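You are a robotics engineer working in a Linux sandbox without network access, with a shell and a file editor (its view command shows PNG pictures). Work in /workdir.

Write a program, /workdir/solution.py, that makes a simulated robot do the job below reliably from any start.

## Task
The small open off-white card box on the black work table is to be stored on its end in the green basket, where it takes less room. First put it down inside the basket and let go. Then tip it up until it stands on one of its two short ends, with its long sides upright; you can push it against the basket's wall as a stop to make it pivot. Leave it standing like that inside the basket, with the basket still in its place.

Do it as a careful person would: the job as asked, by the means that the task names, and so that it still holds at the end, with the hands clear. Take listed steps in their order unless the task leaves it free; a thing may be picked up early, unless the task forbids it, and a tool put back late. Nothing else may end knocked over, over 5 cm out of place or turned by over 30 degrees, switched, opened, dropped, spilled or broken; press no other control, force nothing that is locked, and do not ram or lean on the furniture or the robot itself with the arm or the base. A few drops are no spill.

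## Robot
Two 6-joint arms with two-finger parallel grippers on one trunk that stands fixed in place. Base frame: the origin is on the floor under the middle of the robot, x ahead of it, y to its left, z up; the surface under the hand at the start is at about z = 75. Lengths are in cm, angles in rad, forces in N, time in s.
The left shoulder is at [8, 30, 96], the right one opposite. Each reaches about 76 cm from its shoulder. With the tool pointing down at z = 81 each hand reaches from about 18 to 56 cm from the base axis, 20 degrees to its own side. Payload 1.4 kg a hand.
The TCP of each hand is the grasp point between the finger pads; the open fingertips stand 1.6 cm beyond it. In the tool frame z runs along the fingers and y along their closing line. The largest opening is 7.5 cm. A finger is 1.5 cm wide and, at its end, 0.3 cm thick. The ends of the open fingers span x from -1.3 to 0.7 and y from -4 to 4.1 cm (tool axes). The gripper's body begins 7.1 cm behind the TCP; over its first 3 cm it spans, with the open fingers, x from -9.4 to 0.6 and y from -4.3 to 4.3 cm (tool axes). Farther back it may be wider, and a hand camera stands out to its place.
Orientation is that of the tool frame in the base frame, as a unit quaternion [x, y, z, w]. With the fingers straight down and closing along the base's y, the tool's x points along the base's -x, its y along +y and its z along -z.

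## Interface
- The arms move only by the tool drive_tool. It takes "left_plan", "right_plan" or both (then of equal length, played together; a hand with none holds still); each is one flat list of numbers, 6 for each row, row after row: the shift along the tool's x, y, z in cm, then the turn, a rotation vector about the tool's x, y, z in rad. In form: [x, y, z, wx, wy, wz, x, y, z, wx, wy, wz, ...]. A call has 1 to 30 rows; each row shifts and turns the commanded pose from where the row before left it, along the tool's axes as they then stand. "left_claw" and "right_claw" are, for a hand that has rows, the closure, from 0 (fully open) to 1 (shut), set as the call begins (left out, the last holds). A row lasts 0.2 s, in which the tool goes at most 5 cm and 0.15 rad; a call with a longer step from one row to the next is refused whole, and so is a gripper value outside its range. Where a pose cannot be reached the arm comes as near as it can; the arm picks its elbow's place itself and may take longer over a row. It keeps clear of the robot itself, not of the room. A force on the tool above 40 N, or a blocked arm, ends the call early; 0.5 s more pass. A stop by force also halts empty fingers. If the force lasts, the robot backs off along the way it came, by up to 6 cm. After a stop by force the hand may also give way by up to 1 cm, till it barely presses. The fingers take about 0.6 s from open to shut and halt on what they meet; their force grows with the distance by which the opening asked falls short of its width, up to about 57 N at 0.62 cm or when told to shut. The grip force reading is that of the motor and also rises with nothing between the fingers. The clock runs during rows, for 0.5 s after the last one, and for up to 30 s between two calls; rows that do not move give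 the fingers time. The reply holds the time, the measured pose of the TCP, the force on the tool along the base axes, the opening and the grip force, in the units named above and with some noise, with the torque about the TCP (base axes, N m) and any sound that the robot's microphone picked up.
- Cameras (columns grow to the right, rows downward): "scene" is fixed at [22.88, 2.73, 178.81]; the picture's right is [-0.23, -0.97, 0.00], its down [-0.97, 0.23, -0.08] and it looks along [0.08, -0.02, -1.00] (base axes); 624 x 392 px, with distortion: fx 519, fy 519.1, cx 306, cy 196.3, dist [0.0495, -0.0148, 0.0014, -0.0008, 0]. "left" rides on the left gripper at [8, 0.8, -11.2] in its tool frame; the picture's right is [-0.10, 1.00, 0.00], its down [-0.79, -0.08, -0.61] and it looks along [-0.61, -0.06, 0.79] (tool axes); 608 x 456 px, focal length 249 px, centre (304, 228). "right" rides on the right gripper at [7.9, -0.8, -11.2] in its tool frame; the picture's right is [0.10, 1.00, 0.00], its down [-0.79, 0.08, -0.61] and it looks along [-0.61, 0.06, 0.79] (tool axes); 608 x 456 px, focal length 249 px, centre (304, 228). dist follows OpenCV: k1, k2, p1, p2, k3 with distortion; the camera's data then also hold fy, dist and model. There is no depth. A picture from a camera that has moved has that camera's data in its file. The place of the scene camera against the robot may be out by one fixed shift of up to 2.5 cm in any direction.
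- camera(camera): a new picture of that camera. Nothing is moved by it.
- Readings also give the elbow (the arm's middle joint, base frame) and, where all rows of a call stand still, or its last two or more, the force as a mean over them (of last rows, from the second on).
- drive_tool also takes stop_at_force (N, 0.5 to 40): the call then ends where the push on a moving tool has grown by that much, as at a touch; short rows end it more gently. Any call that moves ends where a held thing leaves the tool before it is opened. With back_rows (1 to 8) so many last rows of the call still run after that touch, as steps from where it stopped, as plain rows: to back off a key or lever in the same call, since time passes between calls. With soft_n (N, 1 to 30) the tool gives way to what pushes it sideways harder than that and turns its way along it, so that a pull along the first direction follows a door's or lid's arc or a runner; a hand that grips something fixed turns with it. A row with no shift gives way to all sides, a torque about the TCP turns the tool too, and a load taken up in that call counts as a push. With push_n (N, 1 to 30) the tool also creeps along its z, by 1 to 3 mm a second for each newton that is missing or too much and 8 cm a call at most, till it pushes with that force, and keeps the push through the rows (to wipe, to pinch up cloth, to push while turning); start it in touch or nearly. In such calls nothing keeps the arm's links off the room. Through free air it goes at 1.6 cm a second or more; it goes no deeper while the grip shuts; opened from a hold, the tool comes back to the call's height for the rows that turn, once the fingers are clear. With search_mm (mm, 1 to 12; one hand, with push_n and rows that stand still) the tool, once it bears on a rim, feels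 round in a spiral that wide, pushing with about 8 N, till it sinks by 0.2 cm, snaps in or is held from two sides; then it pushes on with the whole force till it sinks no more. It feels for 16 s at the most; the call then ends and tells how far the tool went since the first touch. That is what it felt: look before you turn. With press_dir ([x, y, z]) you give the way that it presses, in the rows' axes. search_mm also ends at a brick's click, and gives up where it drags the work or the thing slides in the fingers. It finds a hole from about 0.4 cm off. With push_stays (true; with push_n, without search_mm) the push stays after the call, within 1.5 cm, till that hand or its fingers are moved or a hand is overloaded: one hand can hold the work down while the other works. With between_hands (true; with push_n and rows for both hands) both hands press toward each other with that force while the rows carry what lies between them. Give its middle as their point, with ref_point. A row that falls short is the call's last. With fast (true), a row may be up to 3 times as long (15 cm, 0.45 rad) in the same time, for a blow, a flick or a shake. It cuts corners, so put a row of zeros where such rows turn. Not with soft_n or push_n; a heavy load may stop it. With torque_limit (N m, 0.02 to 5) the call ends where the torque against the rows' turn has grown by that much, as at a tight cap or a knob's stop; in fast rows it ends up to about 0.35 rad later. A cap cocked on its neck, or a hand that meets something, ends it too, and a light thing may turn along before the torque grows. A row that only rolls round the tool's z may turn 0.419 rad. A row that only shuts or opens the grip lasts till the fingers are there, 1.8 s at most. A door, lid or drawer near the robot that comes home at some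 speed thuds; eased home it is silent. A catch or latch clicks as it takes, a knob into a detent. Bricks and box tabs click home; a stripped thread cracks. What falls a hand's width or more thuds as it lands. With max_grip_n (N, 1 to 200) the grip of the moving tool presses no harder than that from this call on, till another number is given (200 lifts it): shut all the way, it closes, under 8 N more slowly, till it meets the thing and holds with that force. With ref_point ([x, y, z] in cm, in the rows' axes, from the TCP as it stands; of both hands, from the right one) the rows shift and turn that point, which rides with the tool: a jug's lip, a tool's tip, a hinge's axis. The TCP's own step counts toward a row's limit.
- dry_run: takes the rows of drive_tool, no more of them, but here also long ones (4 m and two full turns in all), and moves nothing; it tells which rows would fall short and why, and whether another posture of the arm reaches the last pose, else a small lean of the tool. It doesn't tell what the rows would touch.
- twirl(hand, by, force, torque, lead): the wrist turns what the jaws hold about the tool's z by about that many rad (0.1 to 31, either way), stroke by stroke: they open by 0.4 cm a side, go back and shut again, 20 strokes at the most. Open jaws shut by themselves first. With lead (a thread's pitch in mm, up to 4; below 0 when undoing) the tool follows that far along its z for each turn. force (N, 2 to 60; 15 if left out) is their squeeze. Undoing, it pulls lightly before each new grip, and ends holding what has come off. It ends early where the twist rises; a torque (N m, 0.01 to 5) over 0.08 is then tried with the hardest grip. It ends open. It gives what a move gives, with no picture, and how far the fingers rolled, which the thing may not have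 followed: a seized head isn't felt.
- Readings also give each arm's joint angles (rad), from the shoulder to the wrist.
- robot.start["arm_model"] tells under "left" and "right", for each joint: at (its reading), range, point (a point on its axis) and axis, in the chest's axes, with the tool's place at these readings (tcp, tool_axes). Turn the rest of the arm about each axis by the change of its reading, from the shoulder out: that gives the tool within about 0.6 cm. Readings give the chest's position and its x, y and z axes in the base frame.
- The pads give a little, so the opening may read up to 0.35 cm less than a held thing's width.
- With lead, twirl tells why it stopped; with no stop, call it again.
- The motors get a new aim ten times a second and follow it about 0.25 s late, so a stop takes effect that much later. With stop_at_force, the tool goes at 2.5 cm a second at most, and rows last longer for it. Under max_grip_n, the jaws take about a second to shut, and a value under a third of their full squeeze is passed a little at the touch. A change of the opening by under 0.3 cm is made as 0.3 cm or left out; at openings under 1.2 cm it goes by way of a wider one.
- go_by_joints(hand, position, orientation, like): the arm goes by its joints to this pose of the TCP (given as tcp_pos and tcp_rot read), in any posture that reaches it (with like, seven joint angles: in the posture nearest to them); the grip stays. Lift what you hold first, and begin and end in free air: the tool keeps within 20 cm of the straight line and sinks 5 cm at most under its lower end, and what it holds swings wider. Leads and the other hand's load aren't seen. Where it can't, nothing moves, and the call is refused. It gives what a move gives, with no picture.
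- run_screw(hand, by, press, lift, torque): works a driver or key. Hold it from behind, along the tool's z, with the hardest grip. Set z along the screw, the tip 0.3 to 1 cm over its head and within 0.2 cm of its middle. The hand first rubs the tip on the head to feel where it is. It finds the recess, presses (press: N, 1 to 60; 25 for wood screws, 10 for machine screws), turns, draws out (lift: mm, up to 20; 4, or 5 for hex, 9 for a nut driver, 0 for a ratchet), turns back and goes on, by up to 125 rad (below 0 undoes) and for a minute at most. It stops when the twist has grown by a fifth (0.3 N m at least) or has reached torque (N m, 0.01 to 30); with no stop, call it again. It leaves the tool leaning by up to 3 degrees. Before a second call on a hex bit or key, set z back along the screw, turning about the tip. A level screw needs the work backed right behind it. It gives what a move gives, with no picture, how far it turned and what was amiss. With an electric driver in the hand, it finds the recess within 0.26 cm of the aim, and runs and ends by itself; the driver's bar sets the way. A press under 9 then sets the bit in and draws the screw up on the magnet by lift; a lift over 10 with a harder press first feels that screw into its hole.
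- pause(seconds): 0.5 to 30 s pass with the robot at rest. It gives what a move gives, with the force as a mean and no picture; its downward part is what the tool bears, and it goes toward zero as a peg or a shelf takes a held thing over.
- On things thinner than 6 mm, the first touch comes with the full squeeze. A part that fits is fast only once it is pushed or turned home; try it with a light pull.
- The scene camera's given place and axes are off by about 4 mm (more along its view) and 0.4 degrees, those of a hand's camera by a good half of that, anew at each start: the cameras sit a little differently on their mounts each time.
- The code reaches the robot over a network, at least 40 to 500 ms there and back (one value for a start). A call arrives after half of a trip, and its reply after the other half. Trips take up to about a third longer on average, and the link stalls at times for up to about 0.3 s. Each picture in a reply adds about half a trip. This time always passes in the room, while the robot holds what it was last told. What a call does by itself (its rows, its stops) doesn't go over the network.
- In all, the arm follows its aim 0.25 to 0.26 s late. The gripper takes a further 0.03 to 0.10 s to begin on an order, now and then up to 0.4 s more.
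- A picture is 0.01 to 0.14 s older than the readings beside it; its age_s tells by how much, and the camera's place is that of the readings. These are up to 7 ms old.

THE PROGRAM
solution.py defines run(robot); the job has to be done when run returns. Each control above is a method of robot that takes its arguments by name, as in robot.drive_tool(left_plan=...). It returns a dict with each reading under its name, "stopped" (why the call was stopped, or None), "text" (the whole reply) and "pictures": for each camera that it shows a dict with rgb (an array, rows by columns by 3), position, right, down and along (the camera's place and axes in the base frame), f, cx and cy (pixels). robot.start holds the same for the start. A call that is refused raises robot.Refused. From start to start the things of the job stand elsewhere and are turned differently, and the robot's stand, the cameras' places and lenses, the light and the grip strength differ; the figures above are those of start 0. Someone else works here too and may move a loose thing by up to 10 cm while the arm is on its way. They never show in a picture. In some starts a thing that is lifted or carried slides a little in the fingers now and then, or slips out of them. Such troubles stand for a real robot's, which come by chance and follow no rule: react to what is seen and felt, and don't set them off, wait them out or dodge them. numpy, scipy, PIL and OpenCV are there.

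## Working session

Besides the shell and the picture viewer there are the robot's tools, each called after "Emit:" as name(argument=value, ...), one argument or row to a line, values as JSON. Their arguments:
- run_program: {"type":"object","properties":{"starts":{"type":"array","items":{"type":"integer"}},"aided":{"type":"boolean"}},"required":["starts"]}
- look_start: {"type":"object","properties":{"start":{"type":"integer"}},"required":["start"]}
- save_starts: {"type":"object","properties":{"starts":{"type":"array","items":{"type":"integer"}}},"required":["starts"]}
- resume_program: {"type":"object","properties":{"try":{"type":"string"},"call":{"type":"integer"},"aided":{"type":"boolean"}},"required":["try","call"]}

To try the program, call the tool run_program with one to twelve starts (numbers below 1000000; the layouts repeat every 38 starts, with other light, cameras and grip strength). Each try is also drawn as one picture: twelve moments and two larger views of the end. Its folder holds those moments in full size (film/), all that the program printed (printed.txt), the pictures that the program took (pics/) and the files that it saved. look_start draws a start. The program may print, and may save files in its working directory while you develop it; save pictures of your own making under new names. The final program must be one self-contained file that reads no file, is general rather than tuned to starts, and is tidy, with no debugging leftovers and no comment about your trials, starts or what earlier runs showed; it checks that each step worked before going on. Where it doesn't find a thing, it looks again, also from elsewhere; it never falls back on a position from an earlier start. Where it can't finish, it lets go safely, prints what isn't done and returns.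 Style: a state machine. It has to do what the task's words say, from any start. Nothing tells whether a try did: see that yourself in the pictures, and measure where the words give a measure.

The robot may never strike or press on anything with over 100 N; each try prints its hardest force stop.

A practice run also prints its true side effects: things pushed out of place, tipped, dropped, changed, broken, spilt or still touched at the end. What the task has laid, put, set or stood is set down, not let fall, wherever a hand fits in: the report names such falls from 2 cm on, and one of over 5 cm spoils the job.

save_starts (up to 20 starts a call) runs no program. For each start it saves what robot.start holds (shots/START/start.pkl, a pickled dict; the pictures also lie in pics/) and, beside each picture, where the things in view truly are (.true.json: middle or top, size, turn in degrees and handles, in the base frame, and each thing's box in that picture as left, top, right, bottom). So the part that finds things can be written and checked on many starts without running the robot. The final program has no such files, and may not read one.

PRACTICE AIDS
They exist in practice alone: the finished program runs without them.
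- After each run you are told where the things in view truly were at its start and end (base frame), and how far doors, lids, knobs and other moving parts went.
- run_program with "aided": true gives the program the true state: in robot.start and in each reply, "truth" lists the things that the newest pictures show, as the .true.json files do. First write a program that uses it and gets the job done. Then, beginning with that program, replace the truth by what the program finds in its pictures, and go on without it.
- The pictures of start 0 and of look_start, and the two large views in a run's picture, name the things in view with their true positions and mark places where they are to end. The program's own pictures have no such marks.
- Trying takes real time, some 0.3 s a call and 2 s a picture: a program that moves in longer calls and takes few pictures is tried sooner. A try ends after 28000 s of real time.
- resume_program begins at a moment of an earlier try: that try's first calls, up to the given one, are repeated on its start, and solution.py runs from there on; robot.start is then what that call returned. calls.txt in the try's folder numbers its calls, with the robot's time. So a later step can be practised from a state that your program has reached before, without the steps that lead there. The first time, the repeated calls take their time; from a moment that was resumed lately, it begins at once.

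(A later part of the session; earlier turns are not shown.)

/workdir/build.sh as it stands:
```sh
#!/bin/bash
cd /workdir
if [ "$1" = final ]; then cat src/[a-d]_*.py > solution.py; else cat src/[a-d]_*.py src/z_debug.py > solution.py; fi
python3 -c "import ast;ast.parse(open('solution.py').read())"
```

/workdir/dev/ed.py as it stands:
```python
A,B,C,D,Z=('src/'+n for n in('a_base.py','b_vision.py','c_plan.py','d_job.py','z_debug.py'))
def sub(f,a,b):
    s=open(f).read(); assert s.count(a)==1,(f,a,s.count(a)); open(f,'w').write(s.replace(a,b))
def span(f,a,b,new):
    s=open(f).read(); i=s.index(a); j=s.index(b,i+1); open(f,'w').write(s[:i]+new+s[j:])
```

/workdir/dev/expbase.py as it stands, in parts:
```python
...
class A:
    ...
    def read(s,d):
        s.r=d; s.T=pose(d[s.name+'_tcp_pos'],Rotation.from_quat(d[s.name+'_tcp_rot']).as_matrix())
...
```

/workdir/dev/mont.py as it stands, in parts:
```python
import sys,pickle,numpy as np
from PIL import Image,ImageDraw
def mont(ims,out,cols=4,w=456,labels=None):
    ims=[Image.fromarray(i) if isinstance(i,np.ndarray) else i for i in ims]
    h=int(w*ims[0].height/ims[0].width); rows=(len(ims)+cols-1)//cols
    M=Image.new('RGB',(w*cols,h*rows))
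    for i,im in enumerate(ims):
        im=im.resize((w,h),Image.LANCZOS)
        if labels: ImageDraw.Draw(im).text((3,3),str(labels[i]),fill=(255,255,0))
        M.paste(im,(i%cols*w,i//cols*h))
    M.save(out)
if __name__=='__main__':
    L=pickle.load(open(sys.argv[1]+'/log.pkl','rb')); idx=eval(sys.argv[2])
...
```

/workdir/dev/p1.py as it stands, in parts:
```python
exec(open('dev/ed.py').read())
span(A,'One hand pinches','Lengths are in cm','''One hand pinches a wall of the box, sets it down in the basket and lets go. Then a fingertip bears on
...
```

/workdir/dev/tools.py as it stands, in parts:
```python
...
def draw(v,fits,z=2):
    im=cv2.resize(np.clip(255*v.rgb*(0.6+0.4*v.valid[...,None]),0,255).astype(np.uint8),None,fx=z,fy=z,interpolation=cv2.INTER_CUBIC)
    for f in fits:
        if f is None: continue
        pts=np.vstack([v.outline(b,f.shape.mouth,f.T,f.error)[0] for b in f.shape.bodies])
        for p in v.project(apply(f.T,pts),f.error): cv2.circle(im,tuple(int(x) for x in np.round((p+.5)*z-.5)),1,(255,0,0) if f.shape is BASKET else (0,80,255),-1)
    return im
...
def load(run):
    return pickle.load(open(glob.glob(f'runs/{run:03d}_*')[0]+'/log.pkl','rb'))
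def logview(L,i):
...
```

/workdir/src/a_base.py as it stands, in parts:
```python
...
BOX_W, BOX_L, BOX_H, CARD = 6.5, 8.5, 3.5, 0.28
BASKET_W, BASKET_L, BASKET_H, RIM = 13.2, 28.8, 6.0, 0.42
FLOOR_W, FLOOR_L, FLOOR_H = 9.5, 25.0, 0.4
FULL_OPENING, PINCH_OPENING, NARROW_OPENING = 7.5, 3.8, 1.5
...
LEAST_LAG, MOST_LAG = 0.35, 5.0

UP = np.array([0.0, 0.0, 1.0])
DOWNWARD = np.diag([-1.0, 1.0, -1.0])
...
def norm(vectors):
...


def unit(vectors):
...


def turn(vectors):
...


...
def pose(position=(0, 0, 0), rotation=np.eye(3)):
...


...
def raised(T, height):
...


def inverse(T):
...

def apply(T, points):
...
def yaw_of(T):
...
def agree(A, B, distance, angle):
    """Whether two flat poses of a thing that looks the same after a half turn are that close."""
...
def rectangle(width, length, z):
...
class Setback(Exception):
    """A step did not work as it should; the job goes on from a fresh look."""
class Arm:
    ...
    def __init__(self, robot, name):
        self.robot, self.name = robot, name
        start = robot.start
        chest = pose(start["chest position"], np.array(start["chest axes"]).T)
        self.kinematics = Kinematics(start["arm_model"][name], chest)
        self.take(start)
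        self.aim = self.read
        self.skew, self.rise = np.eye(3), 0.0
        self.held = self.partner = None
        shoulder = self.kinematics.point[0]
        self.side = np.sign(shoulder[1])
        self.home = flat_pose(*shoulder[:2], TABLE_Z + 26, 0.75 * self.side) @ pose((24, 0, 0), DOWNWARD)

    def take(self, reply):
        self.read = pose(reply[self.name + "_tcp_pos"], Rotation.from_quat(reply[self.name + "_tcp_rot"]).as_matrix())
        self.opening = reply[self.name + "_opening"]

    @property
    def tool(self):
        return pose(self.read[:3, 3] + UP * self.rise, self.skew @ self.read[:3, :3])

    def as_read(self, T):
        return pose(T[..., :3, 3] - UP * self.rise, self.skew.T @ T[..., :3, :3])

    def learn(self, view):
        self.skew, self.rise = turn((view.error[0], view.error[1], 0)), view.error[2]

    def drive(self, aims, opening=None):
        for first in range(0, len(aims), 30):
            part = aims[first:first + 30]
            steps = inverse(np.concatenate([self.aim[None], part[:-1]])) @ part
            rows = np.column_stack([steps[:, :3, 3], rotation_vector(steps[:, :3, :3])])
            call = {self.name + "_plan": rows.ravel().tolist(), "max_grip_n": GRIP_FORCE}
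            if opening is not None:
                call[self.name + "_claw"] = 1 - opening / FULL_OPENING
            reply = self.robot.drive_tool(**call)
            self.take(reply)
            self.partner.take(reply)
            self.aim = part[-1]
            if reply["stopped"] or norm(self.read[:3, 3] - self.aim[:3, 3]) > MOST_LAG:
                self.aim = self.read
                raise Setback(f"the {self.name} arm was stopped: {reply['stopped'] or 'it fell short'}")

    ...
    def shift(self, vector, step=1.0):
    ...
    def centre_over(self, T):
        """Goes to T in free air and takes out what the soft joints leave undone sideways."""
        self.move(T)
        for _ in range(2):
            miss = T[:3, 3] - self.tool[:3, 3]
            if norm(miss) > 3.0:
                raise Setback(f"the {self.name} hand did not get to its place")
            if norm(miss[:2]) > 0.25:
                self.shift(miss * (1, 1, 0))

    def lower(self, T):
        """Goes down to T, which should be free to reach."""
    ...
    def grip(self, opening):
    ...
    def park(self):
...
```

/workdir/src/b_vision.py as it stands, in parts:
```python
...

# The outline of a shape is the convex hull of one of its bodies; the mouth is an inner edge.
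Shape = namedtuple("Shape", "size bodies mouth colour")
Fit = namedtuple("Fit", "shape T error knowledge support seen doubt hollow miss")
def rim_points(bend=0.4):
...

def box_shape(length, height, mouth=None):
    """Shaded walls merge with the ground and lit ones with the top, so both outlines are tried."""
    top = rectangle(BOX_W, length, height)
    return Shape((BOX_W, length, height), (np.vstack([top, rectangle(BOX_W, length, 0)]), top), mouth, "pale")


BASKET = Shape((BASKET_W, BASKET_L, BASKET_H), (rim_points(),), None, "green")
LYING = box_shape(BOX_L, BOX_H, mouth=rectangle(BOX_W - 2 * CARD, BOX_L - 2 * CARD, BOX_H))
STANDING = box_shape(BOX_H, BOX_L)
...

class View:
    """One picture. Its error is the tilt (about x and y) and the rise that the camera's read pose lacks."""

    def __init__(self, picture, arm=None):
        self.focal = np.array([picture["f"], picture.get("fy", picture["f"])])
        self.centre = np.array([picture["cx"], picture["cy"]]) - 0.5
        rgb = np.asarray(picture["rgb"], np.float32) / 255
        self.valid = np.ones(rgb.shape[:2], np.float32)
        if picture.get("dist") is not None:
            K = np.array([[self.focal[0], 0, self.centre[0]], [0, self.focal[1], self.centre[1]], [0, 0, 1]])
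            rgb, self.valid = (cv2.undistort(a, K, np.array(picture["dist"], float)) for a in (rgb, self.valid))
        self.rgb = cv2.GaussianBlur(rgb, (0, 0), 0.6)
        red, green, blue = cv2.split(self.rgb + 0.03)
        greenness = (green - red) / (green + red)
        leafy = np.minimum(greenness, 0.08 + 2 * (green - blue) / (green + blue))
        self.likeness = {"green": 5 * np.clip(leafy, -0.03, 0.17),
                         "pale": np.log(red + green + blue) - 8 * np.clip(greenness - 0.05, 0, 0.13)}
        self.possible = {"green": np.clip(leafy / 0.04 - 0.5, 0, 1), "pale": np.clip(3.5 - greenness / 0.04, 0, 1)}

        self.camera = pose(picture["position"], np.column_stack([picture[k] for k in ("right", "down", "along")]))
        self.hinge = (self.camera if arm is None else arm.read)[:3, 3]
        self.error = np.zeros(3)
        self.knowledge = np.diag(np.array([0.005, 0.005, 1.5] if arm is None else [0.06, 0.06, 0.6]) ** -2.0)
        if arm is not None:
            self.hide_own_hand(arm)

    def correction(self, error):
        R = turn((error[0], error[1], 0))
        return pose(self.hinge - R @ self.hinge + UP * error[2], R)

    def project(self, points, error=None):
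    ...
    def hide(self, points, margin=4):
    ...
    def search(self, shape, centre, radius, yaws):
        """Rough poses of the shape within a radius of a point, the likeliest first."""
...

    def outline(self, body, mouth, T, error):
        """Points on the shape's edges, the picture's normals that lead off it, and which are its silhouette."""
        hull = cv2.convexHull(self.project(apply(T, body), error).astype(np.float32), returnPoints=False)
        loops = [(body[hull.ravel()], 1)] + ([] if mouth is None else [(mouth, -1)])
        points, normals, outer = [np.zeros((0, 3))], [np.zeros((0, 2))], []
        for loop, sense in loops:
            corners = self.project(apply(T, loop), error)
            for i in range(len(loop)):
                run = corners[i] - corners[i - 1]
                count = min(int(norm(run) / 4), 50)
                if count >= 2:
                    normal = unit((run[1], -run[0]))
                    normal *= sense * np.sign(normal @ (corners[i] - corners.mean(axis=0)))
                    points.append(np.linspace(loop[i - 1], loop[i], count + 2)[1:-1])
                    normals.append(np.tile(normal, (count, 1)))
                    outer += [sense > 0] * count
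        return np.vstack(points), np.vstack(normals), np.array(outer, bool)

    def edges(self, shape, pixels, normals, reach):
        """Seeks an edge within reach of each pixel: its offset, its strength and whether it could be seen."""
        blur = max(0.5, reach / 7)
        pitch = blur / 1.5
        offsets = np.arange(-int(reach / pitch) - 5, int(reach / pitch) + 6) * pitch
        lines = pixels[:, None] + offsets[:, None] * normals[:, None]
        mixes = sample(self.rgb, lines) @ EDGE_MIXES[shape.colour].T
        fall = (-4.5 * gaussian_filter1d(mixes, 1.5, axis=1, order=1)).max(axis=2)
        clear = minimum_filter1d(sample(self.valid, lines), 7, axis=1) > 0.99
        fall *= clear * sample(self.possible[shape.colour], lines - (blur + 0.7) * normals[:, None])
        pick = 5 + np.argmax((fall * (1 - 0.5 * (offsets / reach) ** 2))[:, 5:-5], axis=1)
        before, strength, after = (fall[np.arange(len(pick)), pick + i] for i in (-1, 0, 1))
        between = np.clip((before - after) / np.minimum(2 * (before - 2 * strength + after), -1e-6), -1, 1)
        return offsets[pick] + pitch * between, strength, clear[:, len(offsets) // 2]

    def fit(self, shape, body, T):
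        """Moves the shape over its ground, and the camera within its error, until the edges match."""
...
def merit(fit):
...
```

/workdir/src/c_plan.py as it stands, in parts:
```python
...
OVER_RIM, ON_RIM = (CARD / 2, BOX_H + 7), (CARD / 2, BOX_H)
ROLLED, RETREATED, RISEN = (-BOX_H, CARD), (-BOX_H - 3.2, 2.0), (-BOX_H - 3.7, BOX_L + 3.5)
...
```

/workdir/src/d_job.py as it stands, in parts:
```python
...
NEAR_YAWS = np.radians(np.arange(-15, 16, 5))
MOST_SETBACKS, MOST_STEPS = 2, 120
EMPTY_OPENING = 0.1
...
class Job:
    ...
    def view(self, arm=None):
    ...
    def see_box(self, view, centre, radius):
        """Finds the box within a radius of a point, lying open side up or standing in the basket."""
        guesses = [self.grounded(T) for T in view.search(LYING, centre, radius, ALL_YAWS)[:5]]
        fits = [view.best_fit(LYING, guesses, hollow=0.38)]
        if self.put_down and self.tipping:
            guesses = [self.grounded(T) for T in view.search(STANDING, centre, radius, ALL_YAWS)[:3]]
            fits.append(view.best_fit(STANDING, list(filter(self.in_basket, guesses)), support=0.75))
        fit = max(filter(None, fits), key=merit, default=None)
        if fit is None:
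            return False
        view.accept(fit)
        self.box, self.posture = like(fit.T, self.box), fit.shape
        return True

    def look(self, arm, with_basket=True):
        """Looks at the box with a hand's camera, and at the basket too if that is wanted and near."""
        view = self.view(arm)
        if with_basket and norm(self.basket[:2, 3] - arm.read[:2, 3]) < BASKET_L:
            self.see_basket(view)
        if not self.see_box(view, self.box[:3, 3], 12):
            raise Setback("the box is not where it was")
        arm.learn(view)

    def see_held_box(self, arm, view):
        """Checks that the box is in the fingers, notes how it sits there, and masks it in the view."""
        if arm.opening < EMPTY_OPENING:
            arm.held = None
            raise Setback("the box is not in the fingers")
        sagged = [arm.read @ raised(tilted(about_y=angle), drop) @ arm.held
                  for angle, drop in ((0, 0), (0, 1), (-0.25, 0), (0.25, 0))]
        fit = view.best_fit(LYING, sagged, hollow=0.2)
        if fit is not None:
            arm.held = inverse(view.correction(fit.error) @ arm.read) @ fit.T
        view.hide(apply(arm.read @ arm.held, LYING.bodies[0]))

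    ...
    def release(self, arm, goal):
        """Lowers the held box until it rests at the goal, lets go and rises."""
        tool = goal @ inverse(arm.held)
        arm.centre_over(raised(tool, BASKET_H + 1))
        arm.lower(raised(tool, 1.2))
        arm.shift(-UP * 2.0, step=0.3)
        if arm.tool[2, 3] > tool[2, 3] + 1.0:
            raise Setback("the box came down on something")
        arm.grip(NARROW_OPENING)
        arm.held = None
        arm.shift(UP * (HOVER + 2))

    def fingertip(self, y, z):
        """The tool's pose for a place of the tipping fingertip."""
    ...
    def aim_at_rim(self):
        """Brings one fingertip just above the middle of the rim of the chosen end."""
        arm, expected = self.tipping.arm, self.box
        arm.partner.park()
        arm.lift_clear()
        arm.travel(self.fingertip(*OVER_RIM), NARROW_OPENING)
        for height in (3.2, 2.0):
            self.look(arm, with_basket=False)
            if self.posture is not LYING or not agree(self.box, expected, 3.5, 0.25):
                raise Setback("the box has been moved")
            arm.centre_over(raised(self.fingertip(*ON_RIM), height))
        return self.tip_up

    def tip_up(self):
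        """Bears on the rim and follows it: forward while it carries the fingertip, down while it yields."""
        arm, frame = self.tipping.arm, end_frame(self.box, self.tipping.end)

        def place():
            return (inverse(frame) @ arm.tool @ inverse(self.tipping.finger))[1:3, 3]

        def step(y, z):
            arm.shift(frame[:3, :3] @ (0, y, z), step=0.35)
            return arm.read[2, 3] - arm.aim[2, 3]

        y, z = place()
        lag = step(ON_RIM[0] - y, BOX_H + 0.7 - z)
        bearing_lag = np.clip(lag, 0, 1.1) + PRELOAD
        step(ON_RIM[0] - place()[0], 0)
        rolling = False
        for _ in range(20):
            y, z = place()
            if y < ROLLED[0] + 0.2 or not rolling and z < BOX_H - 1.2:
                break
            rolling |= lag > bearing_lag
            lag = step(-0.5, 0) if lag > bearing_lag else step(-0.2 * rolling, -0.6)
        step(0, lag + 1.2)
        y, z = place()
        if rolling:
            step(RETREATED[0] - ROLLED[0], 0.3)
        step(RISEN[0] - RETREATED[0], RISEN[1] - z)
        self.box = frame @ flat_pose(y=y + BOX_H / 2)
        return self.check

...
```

View /workdir/pics/a.png

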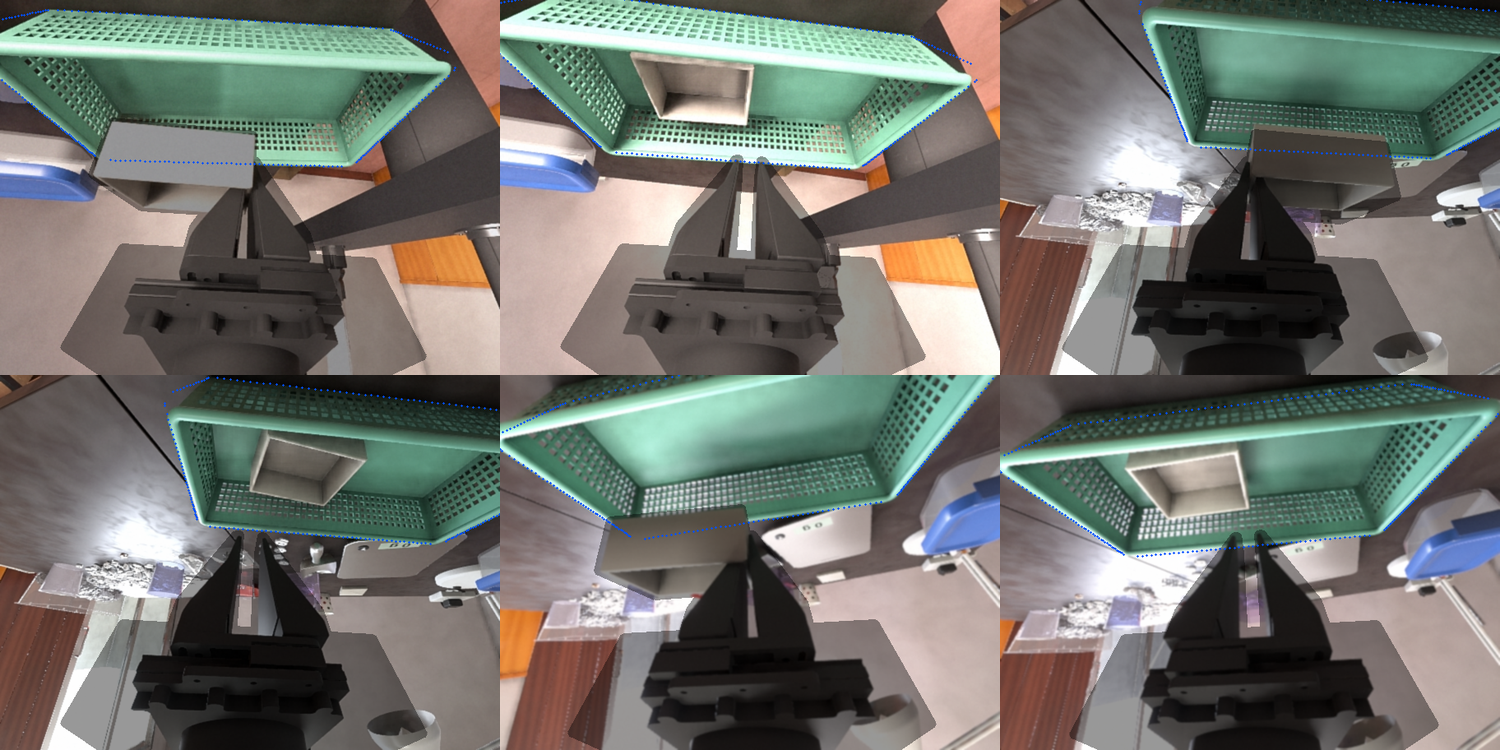

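```bash
cd /workdir; cat > dev/p2.py <<'E'
exec(open('dev/ed.py').read())
sub(B,'''# The outline of a shape is the convex hull of one of its bodies; the mouth is an inner edge.
Shape = namedtuple("Shape", "size bodies mouth colour")''','''# A shape shows the outline of one of its bodies, each a list of convex parts; the mouth is an inner edge.
Shape = namedtuple("Shape", "size bodies mouth colour")''')
span(B,'def box_shape','LYING = box_shape','''def frustum(foot, top, height):
    return np.vstack([rectangle(*top, height), rectangle(*foot, 0)])


def box_shape(length, height, mouth=None):
    """Shaded walls merge with the ground and lit ones with the top, so both outlines are tried."""
    block = frustum((BOX_W, length), (BOX_W, length), height)
    return Shape((BOX_W, length, height), ([block], [block[:4]]), mouth, "pale")


BASKET_WALLS = frustum((FLOOR_W + 0.3, FLOOR_L + 0.3), (BASKET_W - 2 * RIM, BASKET_L - 2 * RIM), BASKET_H - RIM)
BASKET = Shape((BASKET_W, BASKET_L, BASKET_H), ([rim_points(), BASKET_WALLS], [rim_points()]), None, "green")
''')
span(B,'    def outline(self','    def edges','''    def outline(self, body, mouth, T, error):
        """Points on the shape's edges, the picture's normals that lead off it, and which are its silhouette."""
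        hulls = [part[cv2.convexHull(np.float32(self.project(apply(T, part), error)), returnPoints=False).ravel()]
                 for part in body]
        loops = [(hull, 1) for hull in hulls] + ([] if mouth is None else [(mouth, -1)])
        points, normals, owners = [np.zeros((0, 3))], [np.zeros((0, 2))], []
        for owner, (loop, sense) in enumerate(loops):
            corners = self.project(apply(T, loop), error)
            for i in range(len(loop)):
                run = corners[i] - corners[i - 1]
                count = min(int(norm(run) / 4), 50)
                if count >= 2:
                    normal = unit((run[1], -run[0]))
                    normal *= sense * np.sign(normal @ (corners[i] - corners.mean(axis=0)))
                    points.append(np.linspace(loop[i - 1], loop[i], count + 2)[1:-1])
                    normals.append(np.tile(normal, (count, 1)))
                    owners += [owner] * count
        points, normals, owners = np.vstack(points), np.vstack(normals), np.array(owners, int)
        outer, shown = owners < len(hulls), np.ones(len(points), bool)
        for owner, hull in enumerate(hulls):
            covered = within(self.project(apply(T, hull), error), self.project(apply(T, points), error))
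            shown &= ~(covered & outer & (owners != owner))
        return points[shown], normals[shown], outer[shown]

''')
sub(B,'class View:','''def within(corners, pixels):
    """Which pixels lie inside a convex polygon."""
    runs, offsets = corners - np.roll(corners, 1, axis=0), pixels[:, None] - corners
    sides = runs[:, 0] * offsets[..., 1] - runs[:, 1] * offsets[..., 0]
    return np.all(sides >= 0, axis=1) | np.all(sides <= 0, axis=1)


class View:''')
sub(D,'LYING.bodies[0]))','LYING.bodies[0][0]))')
E
python3 dev/p2.py; cat > dev/bk2.py <<'E'
from tools import *
cases=[(19,s,i) for s,I in ((1,(4,5)),(25,(7,8)),(10,(4,5)),(12,(4,5)),(32,(4,5))) for i in I]
D=[]
for run,s,i in cases:
    L=pickle.load(open(f'runs/{run:03d}_start{s}/log.pkl','rb')); e,v,A=logview(L,i); S=e['basket']
    arm=A[e['cam']]
    if arm.held is not None: v.hide(apply(arm.read@arm.held,LYING.bodies[0][0]))
    D.append((v,[S]+v.search(BASKET,S[:3,3],6,yaw_of(S)+NEAR_YAWS)[:2]))
ims=[]
for a,b in ((None,0),(0,0),(0.3,0),(0.6,0),(0.3,0.3)):
  out=''
  for v,G in D:
    body=[rim_points()] if a is None else [rim_points(),frustum((FLOOR_W+a,FLOOR_L+a),(BASKET_W-2*RIM+b,BASKET_L-2*RIM+b),BASKET_H-RIM)]
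    f=max(filter(None,[v.fit(BASKET,body,g) for g in G]),key=merit,default=None)
    out+='|%.2f %.2f %.0f,%.0f'%(f.support,f.miss,*np.degrees(f.error[:2]))
    if (a,b)==(0.3,0): ims.append(draw(v,[f._replace(shape=BASKET._replace(bodies=(body,)))],1)[:260])
  print(a,b,out)
mont(ims,'pics/a.png',cols=3,w=600)
E
python3 dev/bk2.py
```

```text
None 0 |0.88 0.43 -0,2|0.81 0.63 2,3|1.00 0.25 1,-3|0.98 0.28 1,-3|1.00 0.17 1,-2|0.66 0.68 -2,-1|0.99 0.16 -2,-2|1.00 0.20 -2,-2|0.95 0.25 -1,3|0.96 0.29 -0,3
0 0 |0.83 0.44 -0,2|0.73 0.56 -0,4|0.79 0.40 2,-3|0.81 0.60 2,-1|0.86 0.31 1,-2|0.62 0.66 0,-2|0.99 0.16 -2,-2|1.00 0.20 -2,-2|0.95 0.25 -1,3|0.96 0.29 -0,3
0.3 0 |0.85 0.40 -0,2|0.76 0.52 -0,4|0.80 0.50 1,-3|0.84 0.49 2,-1|0.83 0.34 1,-2|0.60 0.67 1,-2|0.99 0.16 -2,-2|1.00 0.20 -2,-2|0.95 0.25 -1,3|0.96 0.29 -0,3
0.6 0 |0.91 0.37 0,2|0.79 0.40 -0,3|0.94 0.40 1,-3|0.84 0.39 1,-2|0.87 0.38 1,-3|0.62 0.69 -0,-2|0.99 0.16 -2,-2|1.00 0.20 -2,-2|0.95 0.25 -1,3|0.96 0.29 -0,3
0.3 0.3 |0.83 0.40 -0,2|0.85 0.52 -1,3|0.82 0.50 1,-3|0.84 0.49 2,-1|0.84 0.43 1,-3|0.62 0.68 0,-2|0.99 0.16 -2,-2|1.00 0.20 -2,-2|0.95 0.25 -1,3|0.96 0.29 -0,3
```

View /workdir/pics/a.png

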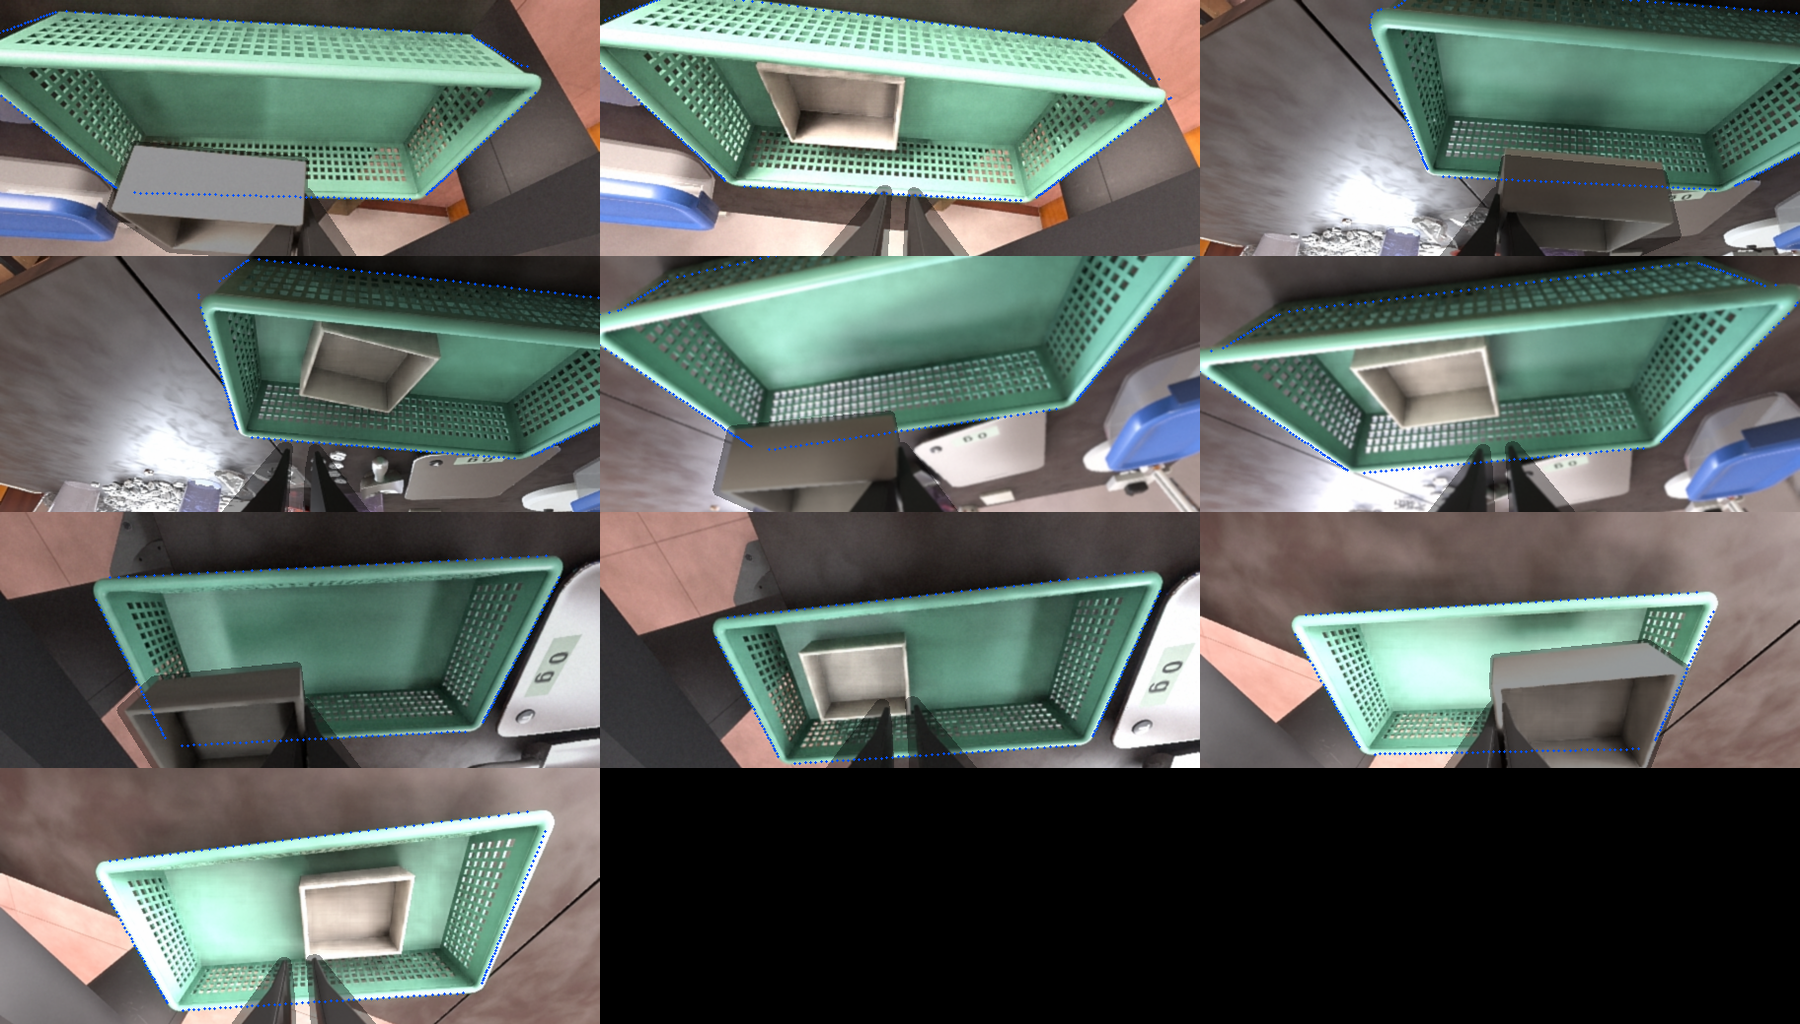

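```bash
cd /workdir; cat > dev/bk3.py <<'E'
from tools import *
from scipy.optimize import minimize
cases=[(19,1,4),(19,1,5),(19,25,7),(19,25,8),(19,10,4),(19,10,5)]
D=[]
mk=lambda p:[rim_points(),frustum(p[:2],p[2:],BASKET_H-RIM)]
p0=np.array([10.1,25.3,12.3,27.6])
for run,s,i in cases:
    L=pickle.load(open(f'runs/{run:03d}_start{s}/log.pkl','rb')); e,v,A=logview(L,i); S=e['basket']
    arm=A[e['cam']]
    if arm.held is not None: v.hide(apply(arm.read@arm.held,LYING.bodies[0][0]))
    D.append((v,[S]+v.search(BASKET,S[:3,3],6,yaw_of(S)+NEAR_YAWS)[:2]))
def fits(p,multi=False):
    F=[]
    for k,(v,G) in enumerate(D):
        f=max(filter(None,[v.fit(BASKET,mk(p),g) for g in G]),key=merit); F.append(f)
    return F
for p in [(10.1,25.3,12.3,27.6),(10.3,25.3,12.3,27.6),(10.5,25.3,12.3,27.6),(10.7,25.3,12.3,27.6),(10.3,25.8,12.3,27.6),(10.3,25.8,12.0,27.4),(10.3,25.8,11.7,27.2),(10.5,26,12.0,27.4),(10.5,26,11.7,27.2),(10.7,26.2,11.7,27.2)]:
    F=fits(np.array(p)); print(p,'%.3f'%np.mean([merit(f) for f in F]),''.join('|%.2f %.2f %.0f,%.0f'%(f.support,f.miss,*np.degrees(f.error[:2])) for f in F))
E
python3 dev/bk3.py
```

```text
(10.1, 25.3, 12.3, 27.6) 0.979 |0.99 0.23 -0,3|0.99 0.24 -0,3|0.93 0.39 1,-3|0.84 0.39 1,-2|0.85 0.39 1,-3|0.65 0.69 1,-2
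(10.3, 25.3, 12.3, 27.6) 1.000 |0.99 0.20 -0,3|0.99 0.20 -0,3|0.97 0.31 1,-3|0.90 0.33 1,-2|0.86 0.32 1,-2|0.61 0.72 1,-2
(10.5, 25.3, 12.3, 27.6) 0.994 |0.91 0.27 -0,3|0.91 0.32 -0,3|0.98 0.23 1,-3|0.92 0.30 1,-3|0.85 0.34 1,-2|0.71 0.56 1,-2
(10.7, 25.3, 12.3, 27.6) 0.973 |0.87 0.33 -0,4|0.87 0.45 0,3|0.94 0.30 1,-3|0.92 0.29 0,-3|0.87 0.30 1,-2|0.74 0.57 1,-2
(10.3, 25.8, 12.3, 27.6) 0.972 |0.92 0.26 -0,3|0.95 0.23 -0,3|0.97 0.31 1,-3|0.90 0.33 1,-2|0.83 0.32 1,-2|0.61 0.72 1,-2
(10.3, 25.8, 12.0, 27.4) 0.957 |0.88 0.29 -0,3|0.90 0.26 -0,3|0.97 0.32 1,-3|0.91 0.33 1,-2|0.85 0.33 1,-2|0.59 0.70 1,-2
(10.3, 25.8, 11.7, 27.2) 0.959 |0.87 0.30 -0,3|0.89 0.27 -0,3|0.96 0.32 1,-3|0.91 0.33 1,-2|0.85 0.32 1,-2|0.63 0.67 1,-2
(10.5, 26, 12.0, 27.4) 0.966 |0.87 0.29 -0,3|0.89 0.32 -0,3|0.97 0.25 1,-3|0.93 0.29 1,-3|0.89 0.28 1,-2|0.58 0.73 1,-2
(10.5, 26, 11.7, 27.2) 0.995 |0.87 0.30 -0,3|0.88 0.33 0,3|0.98 0.24 1,-3|0.93 0.29 1,-3|0.90 0.27 1,-2|0.71 0.55 0,-2
(10.7, 26.2, 11.7, 27.2) 0.976 |0.85 0.33 -0,4|0.87 0.42 0,3|0.94 0.32 1,-3|0.92 0.29 0,-3|0.91 0.27 1,-2|0.72 0.56 1,-2
```

```bash
cd /workdir; cat > dev/p3.py <<'E'
exec(open('dev/ed.py').read())
span(B,'BASKET_WALLS =','BASKET = Shape','BASKET_WALLS = frustum((10.3, 25.3), (12.3, 27.6), BASKET_H - RIM)\n')
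sub(B,'        self.error = np.zeros(3)\n','        self.error = np.zeros(3) if arm is None else arm.error\n')
sub(A,'''        self.skew, self.rise = np.eye(3), 0.0
        self.held''','''        self.error = np.zeros(3)
        self.held''')
span(A,'    @property\n    def tool','    def drive','''    @property
    def tool(self):
        return pose(self.read[:3, 3] + UP * self.error[2], turn(self.error * FLAT) @ self.read[:3, :3])

    @property
    def lag(self):
        return self.read[:3, 3] - self.aim[:3, 3]

    def as_read(self, T):
        return pose(T[:3, 3] - UP * self.error[2], turn(-self.error * FLAT) @ T[:3, :3])

''')
sub(A,'''norm(self.read[:3, 3] - self.aim[:3, 3]) > MOST_LAG''','norm(self.lag) > MOST_LAG')
sub(A,'        self.skew, self.rise = np.eye(3), 0.0\n','        self.error = np.zeros(3)\n')
sub(A,'UP = np.array([0.0, 0.0, 1.0])','UP, FLAT = np.array([0.0, 0.0, 1.0]), np.array([1.0, 1.0, 0.0])')
sub(A,'miss * (1, 1, 0)','miss * FLAT')
sub(B,'R = turn((error[0], error[1], 0))','R = turn(error * FLAT)')
s=open(D).read().replace('arm.learn(view)','arm.error = view.error'); open(D,'w').write(s)
sub(D,'MOST_SETBACKS, MOST_STEPS = 2, 120','MOST_SETBACKS, MOST_STEPS = 4, 120')
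span(D,'        arm.lower(raised(tool, 1.2))','        arm.grip(NARROW_OPENING)\n        arm.held = None\n        arm.shift','''        arm.lower(raised(tool, 1.5))
        height = np.inf
        for _ in range(6):
            arm.shift(-0.5 * UP, step=0.3)
            before, height = height, arm.tool[2, 3] - tool[2, 3]
            if height < -0.8 or height < 1.2 and before - height < 0.2:
                break
        if height > 1.2:
            raise Setback("the box came down on something")
''')
sub(D,'''        if self.put_down and self.tipping:
            guesses''','''        if self.put_down and view.close:
            guesses''')
sub(B,'        self.hinge = (self.camera','        self.close = arm is not None\n        self.hinge = (self.camera')
span(D,'        for height in (3.2, 2.0):','        return self.tip_up','''        for height, leeway in ((3.2, 5.5), (2.0, 1.5)):
            expected = self.box
            self.look(arm, with_basket=False)
            if self.posture is not LYING or not agree(self.box, expected, leeway, 0.25):
                raise Setback("the box has been moved")
            self.basket = self.box @ inverse(expected) @ self.basket
            arm.centre_over(raised(self.fingertip(*ON_RIM), height))
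''')
sub(D,'''        arm, expected = self.tipping.arm, self.box
        arm.partner.park()''','''        arm = self.tipping.arm
        arm.partner.park()''')
sub(D,'''            return arm.read[2, 3] - arm.aim[2, 3]
''','''            return arm.lag[2]
''')
sub(D,'''        step(0, lag + 1.2)
''','''        arm.shift(arm.lag + 1.2 * UP, step=0.5)
''')
sub(D,'''        step(ON_RIM[0] - place()[0], 0)
''','''        lag = step(ON_RIM[0] - place()[0], -0.5)
''')
sub(D,'''            y, z = place()
            if y < ROLLED[0] + 0.2 or not rolling and z < BOX_H - 1.2:
                break
            rolling |= lag > bearing_lag
''','''            y, z = place()
            rolling |= lag > bearing_lag or y < -0.8
            if y < ROLLED[0] + 0.2 or not rolling and z < BOX_H - 1.2:
                break
''')
E
python3 dev/p3.py; sed -i 's/b in f.shape.bodies/b in f.shape.bodies[:1]/' dev/tools.py; ./build.sh; grep -n "skew\|\.rise\|learn" src/*.py
```

```text
(no output)
```

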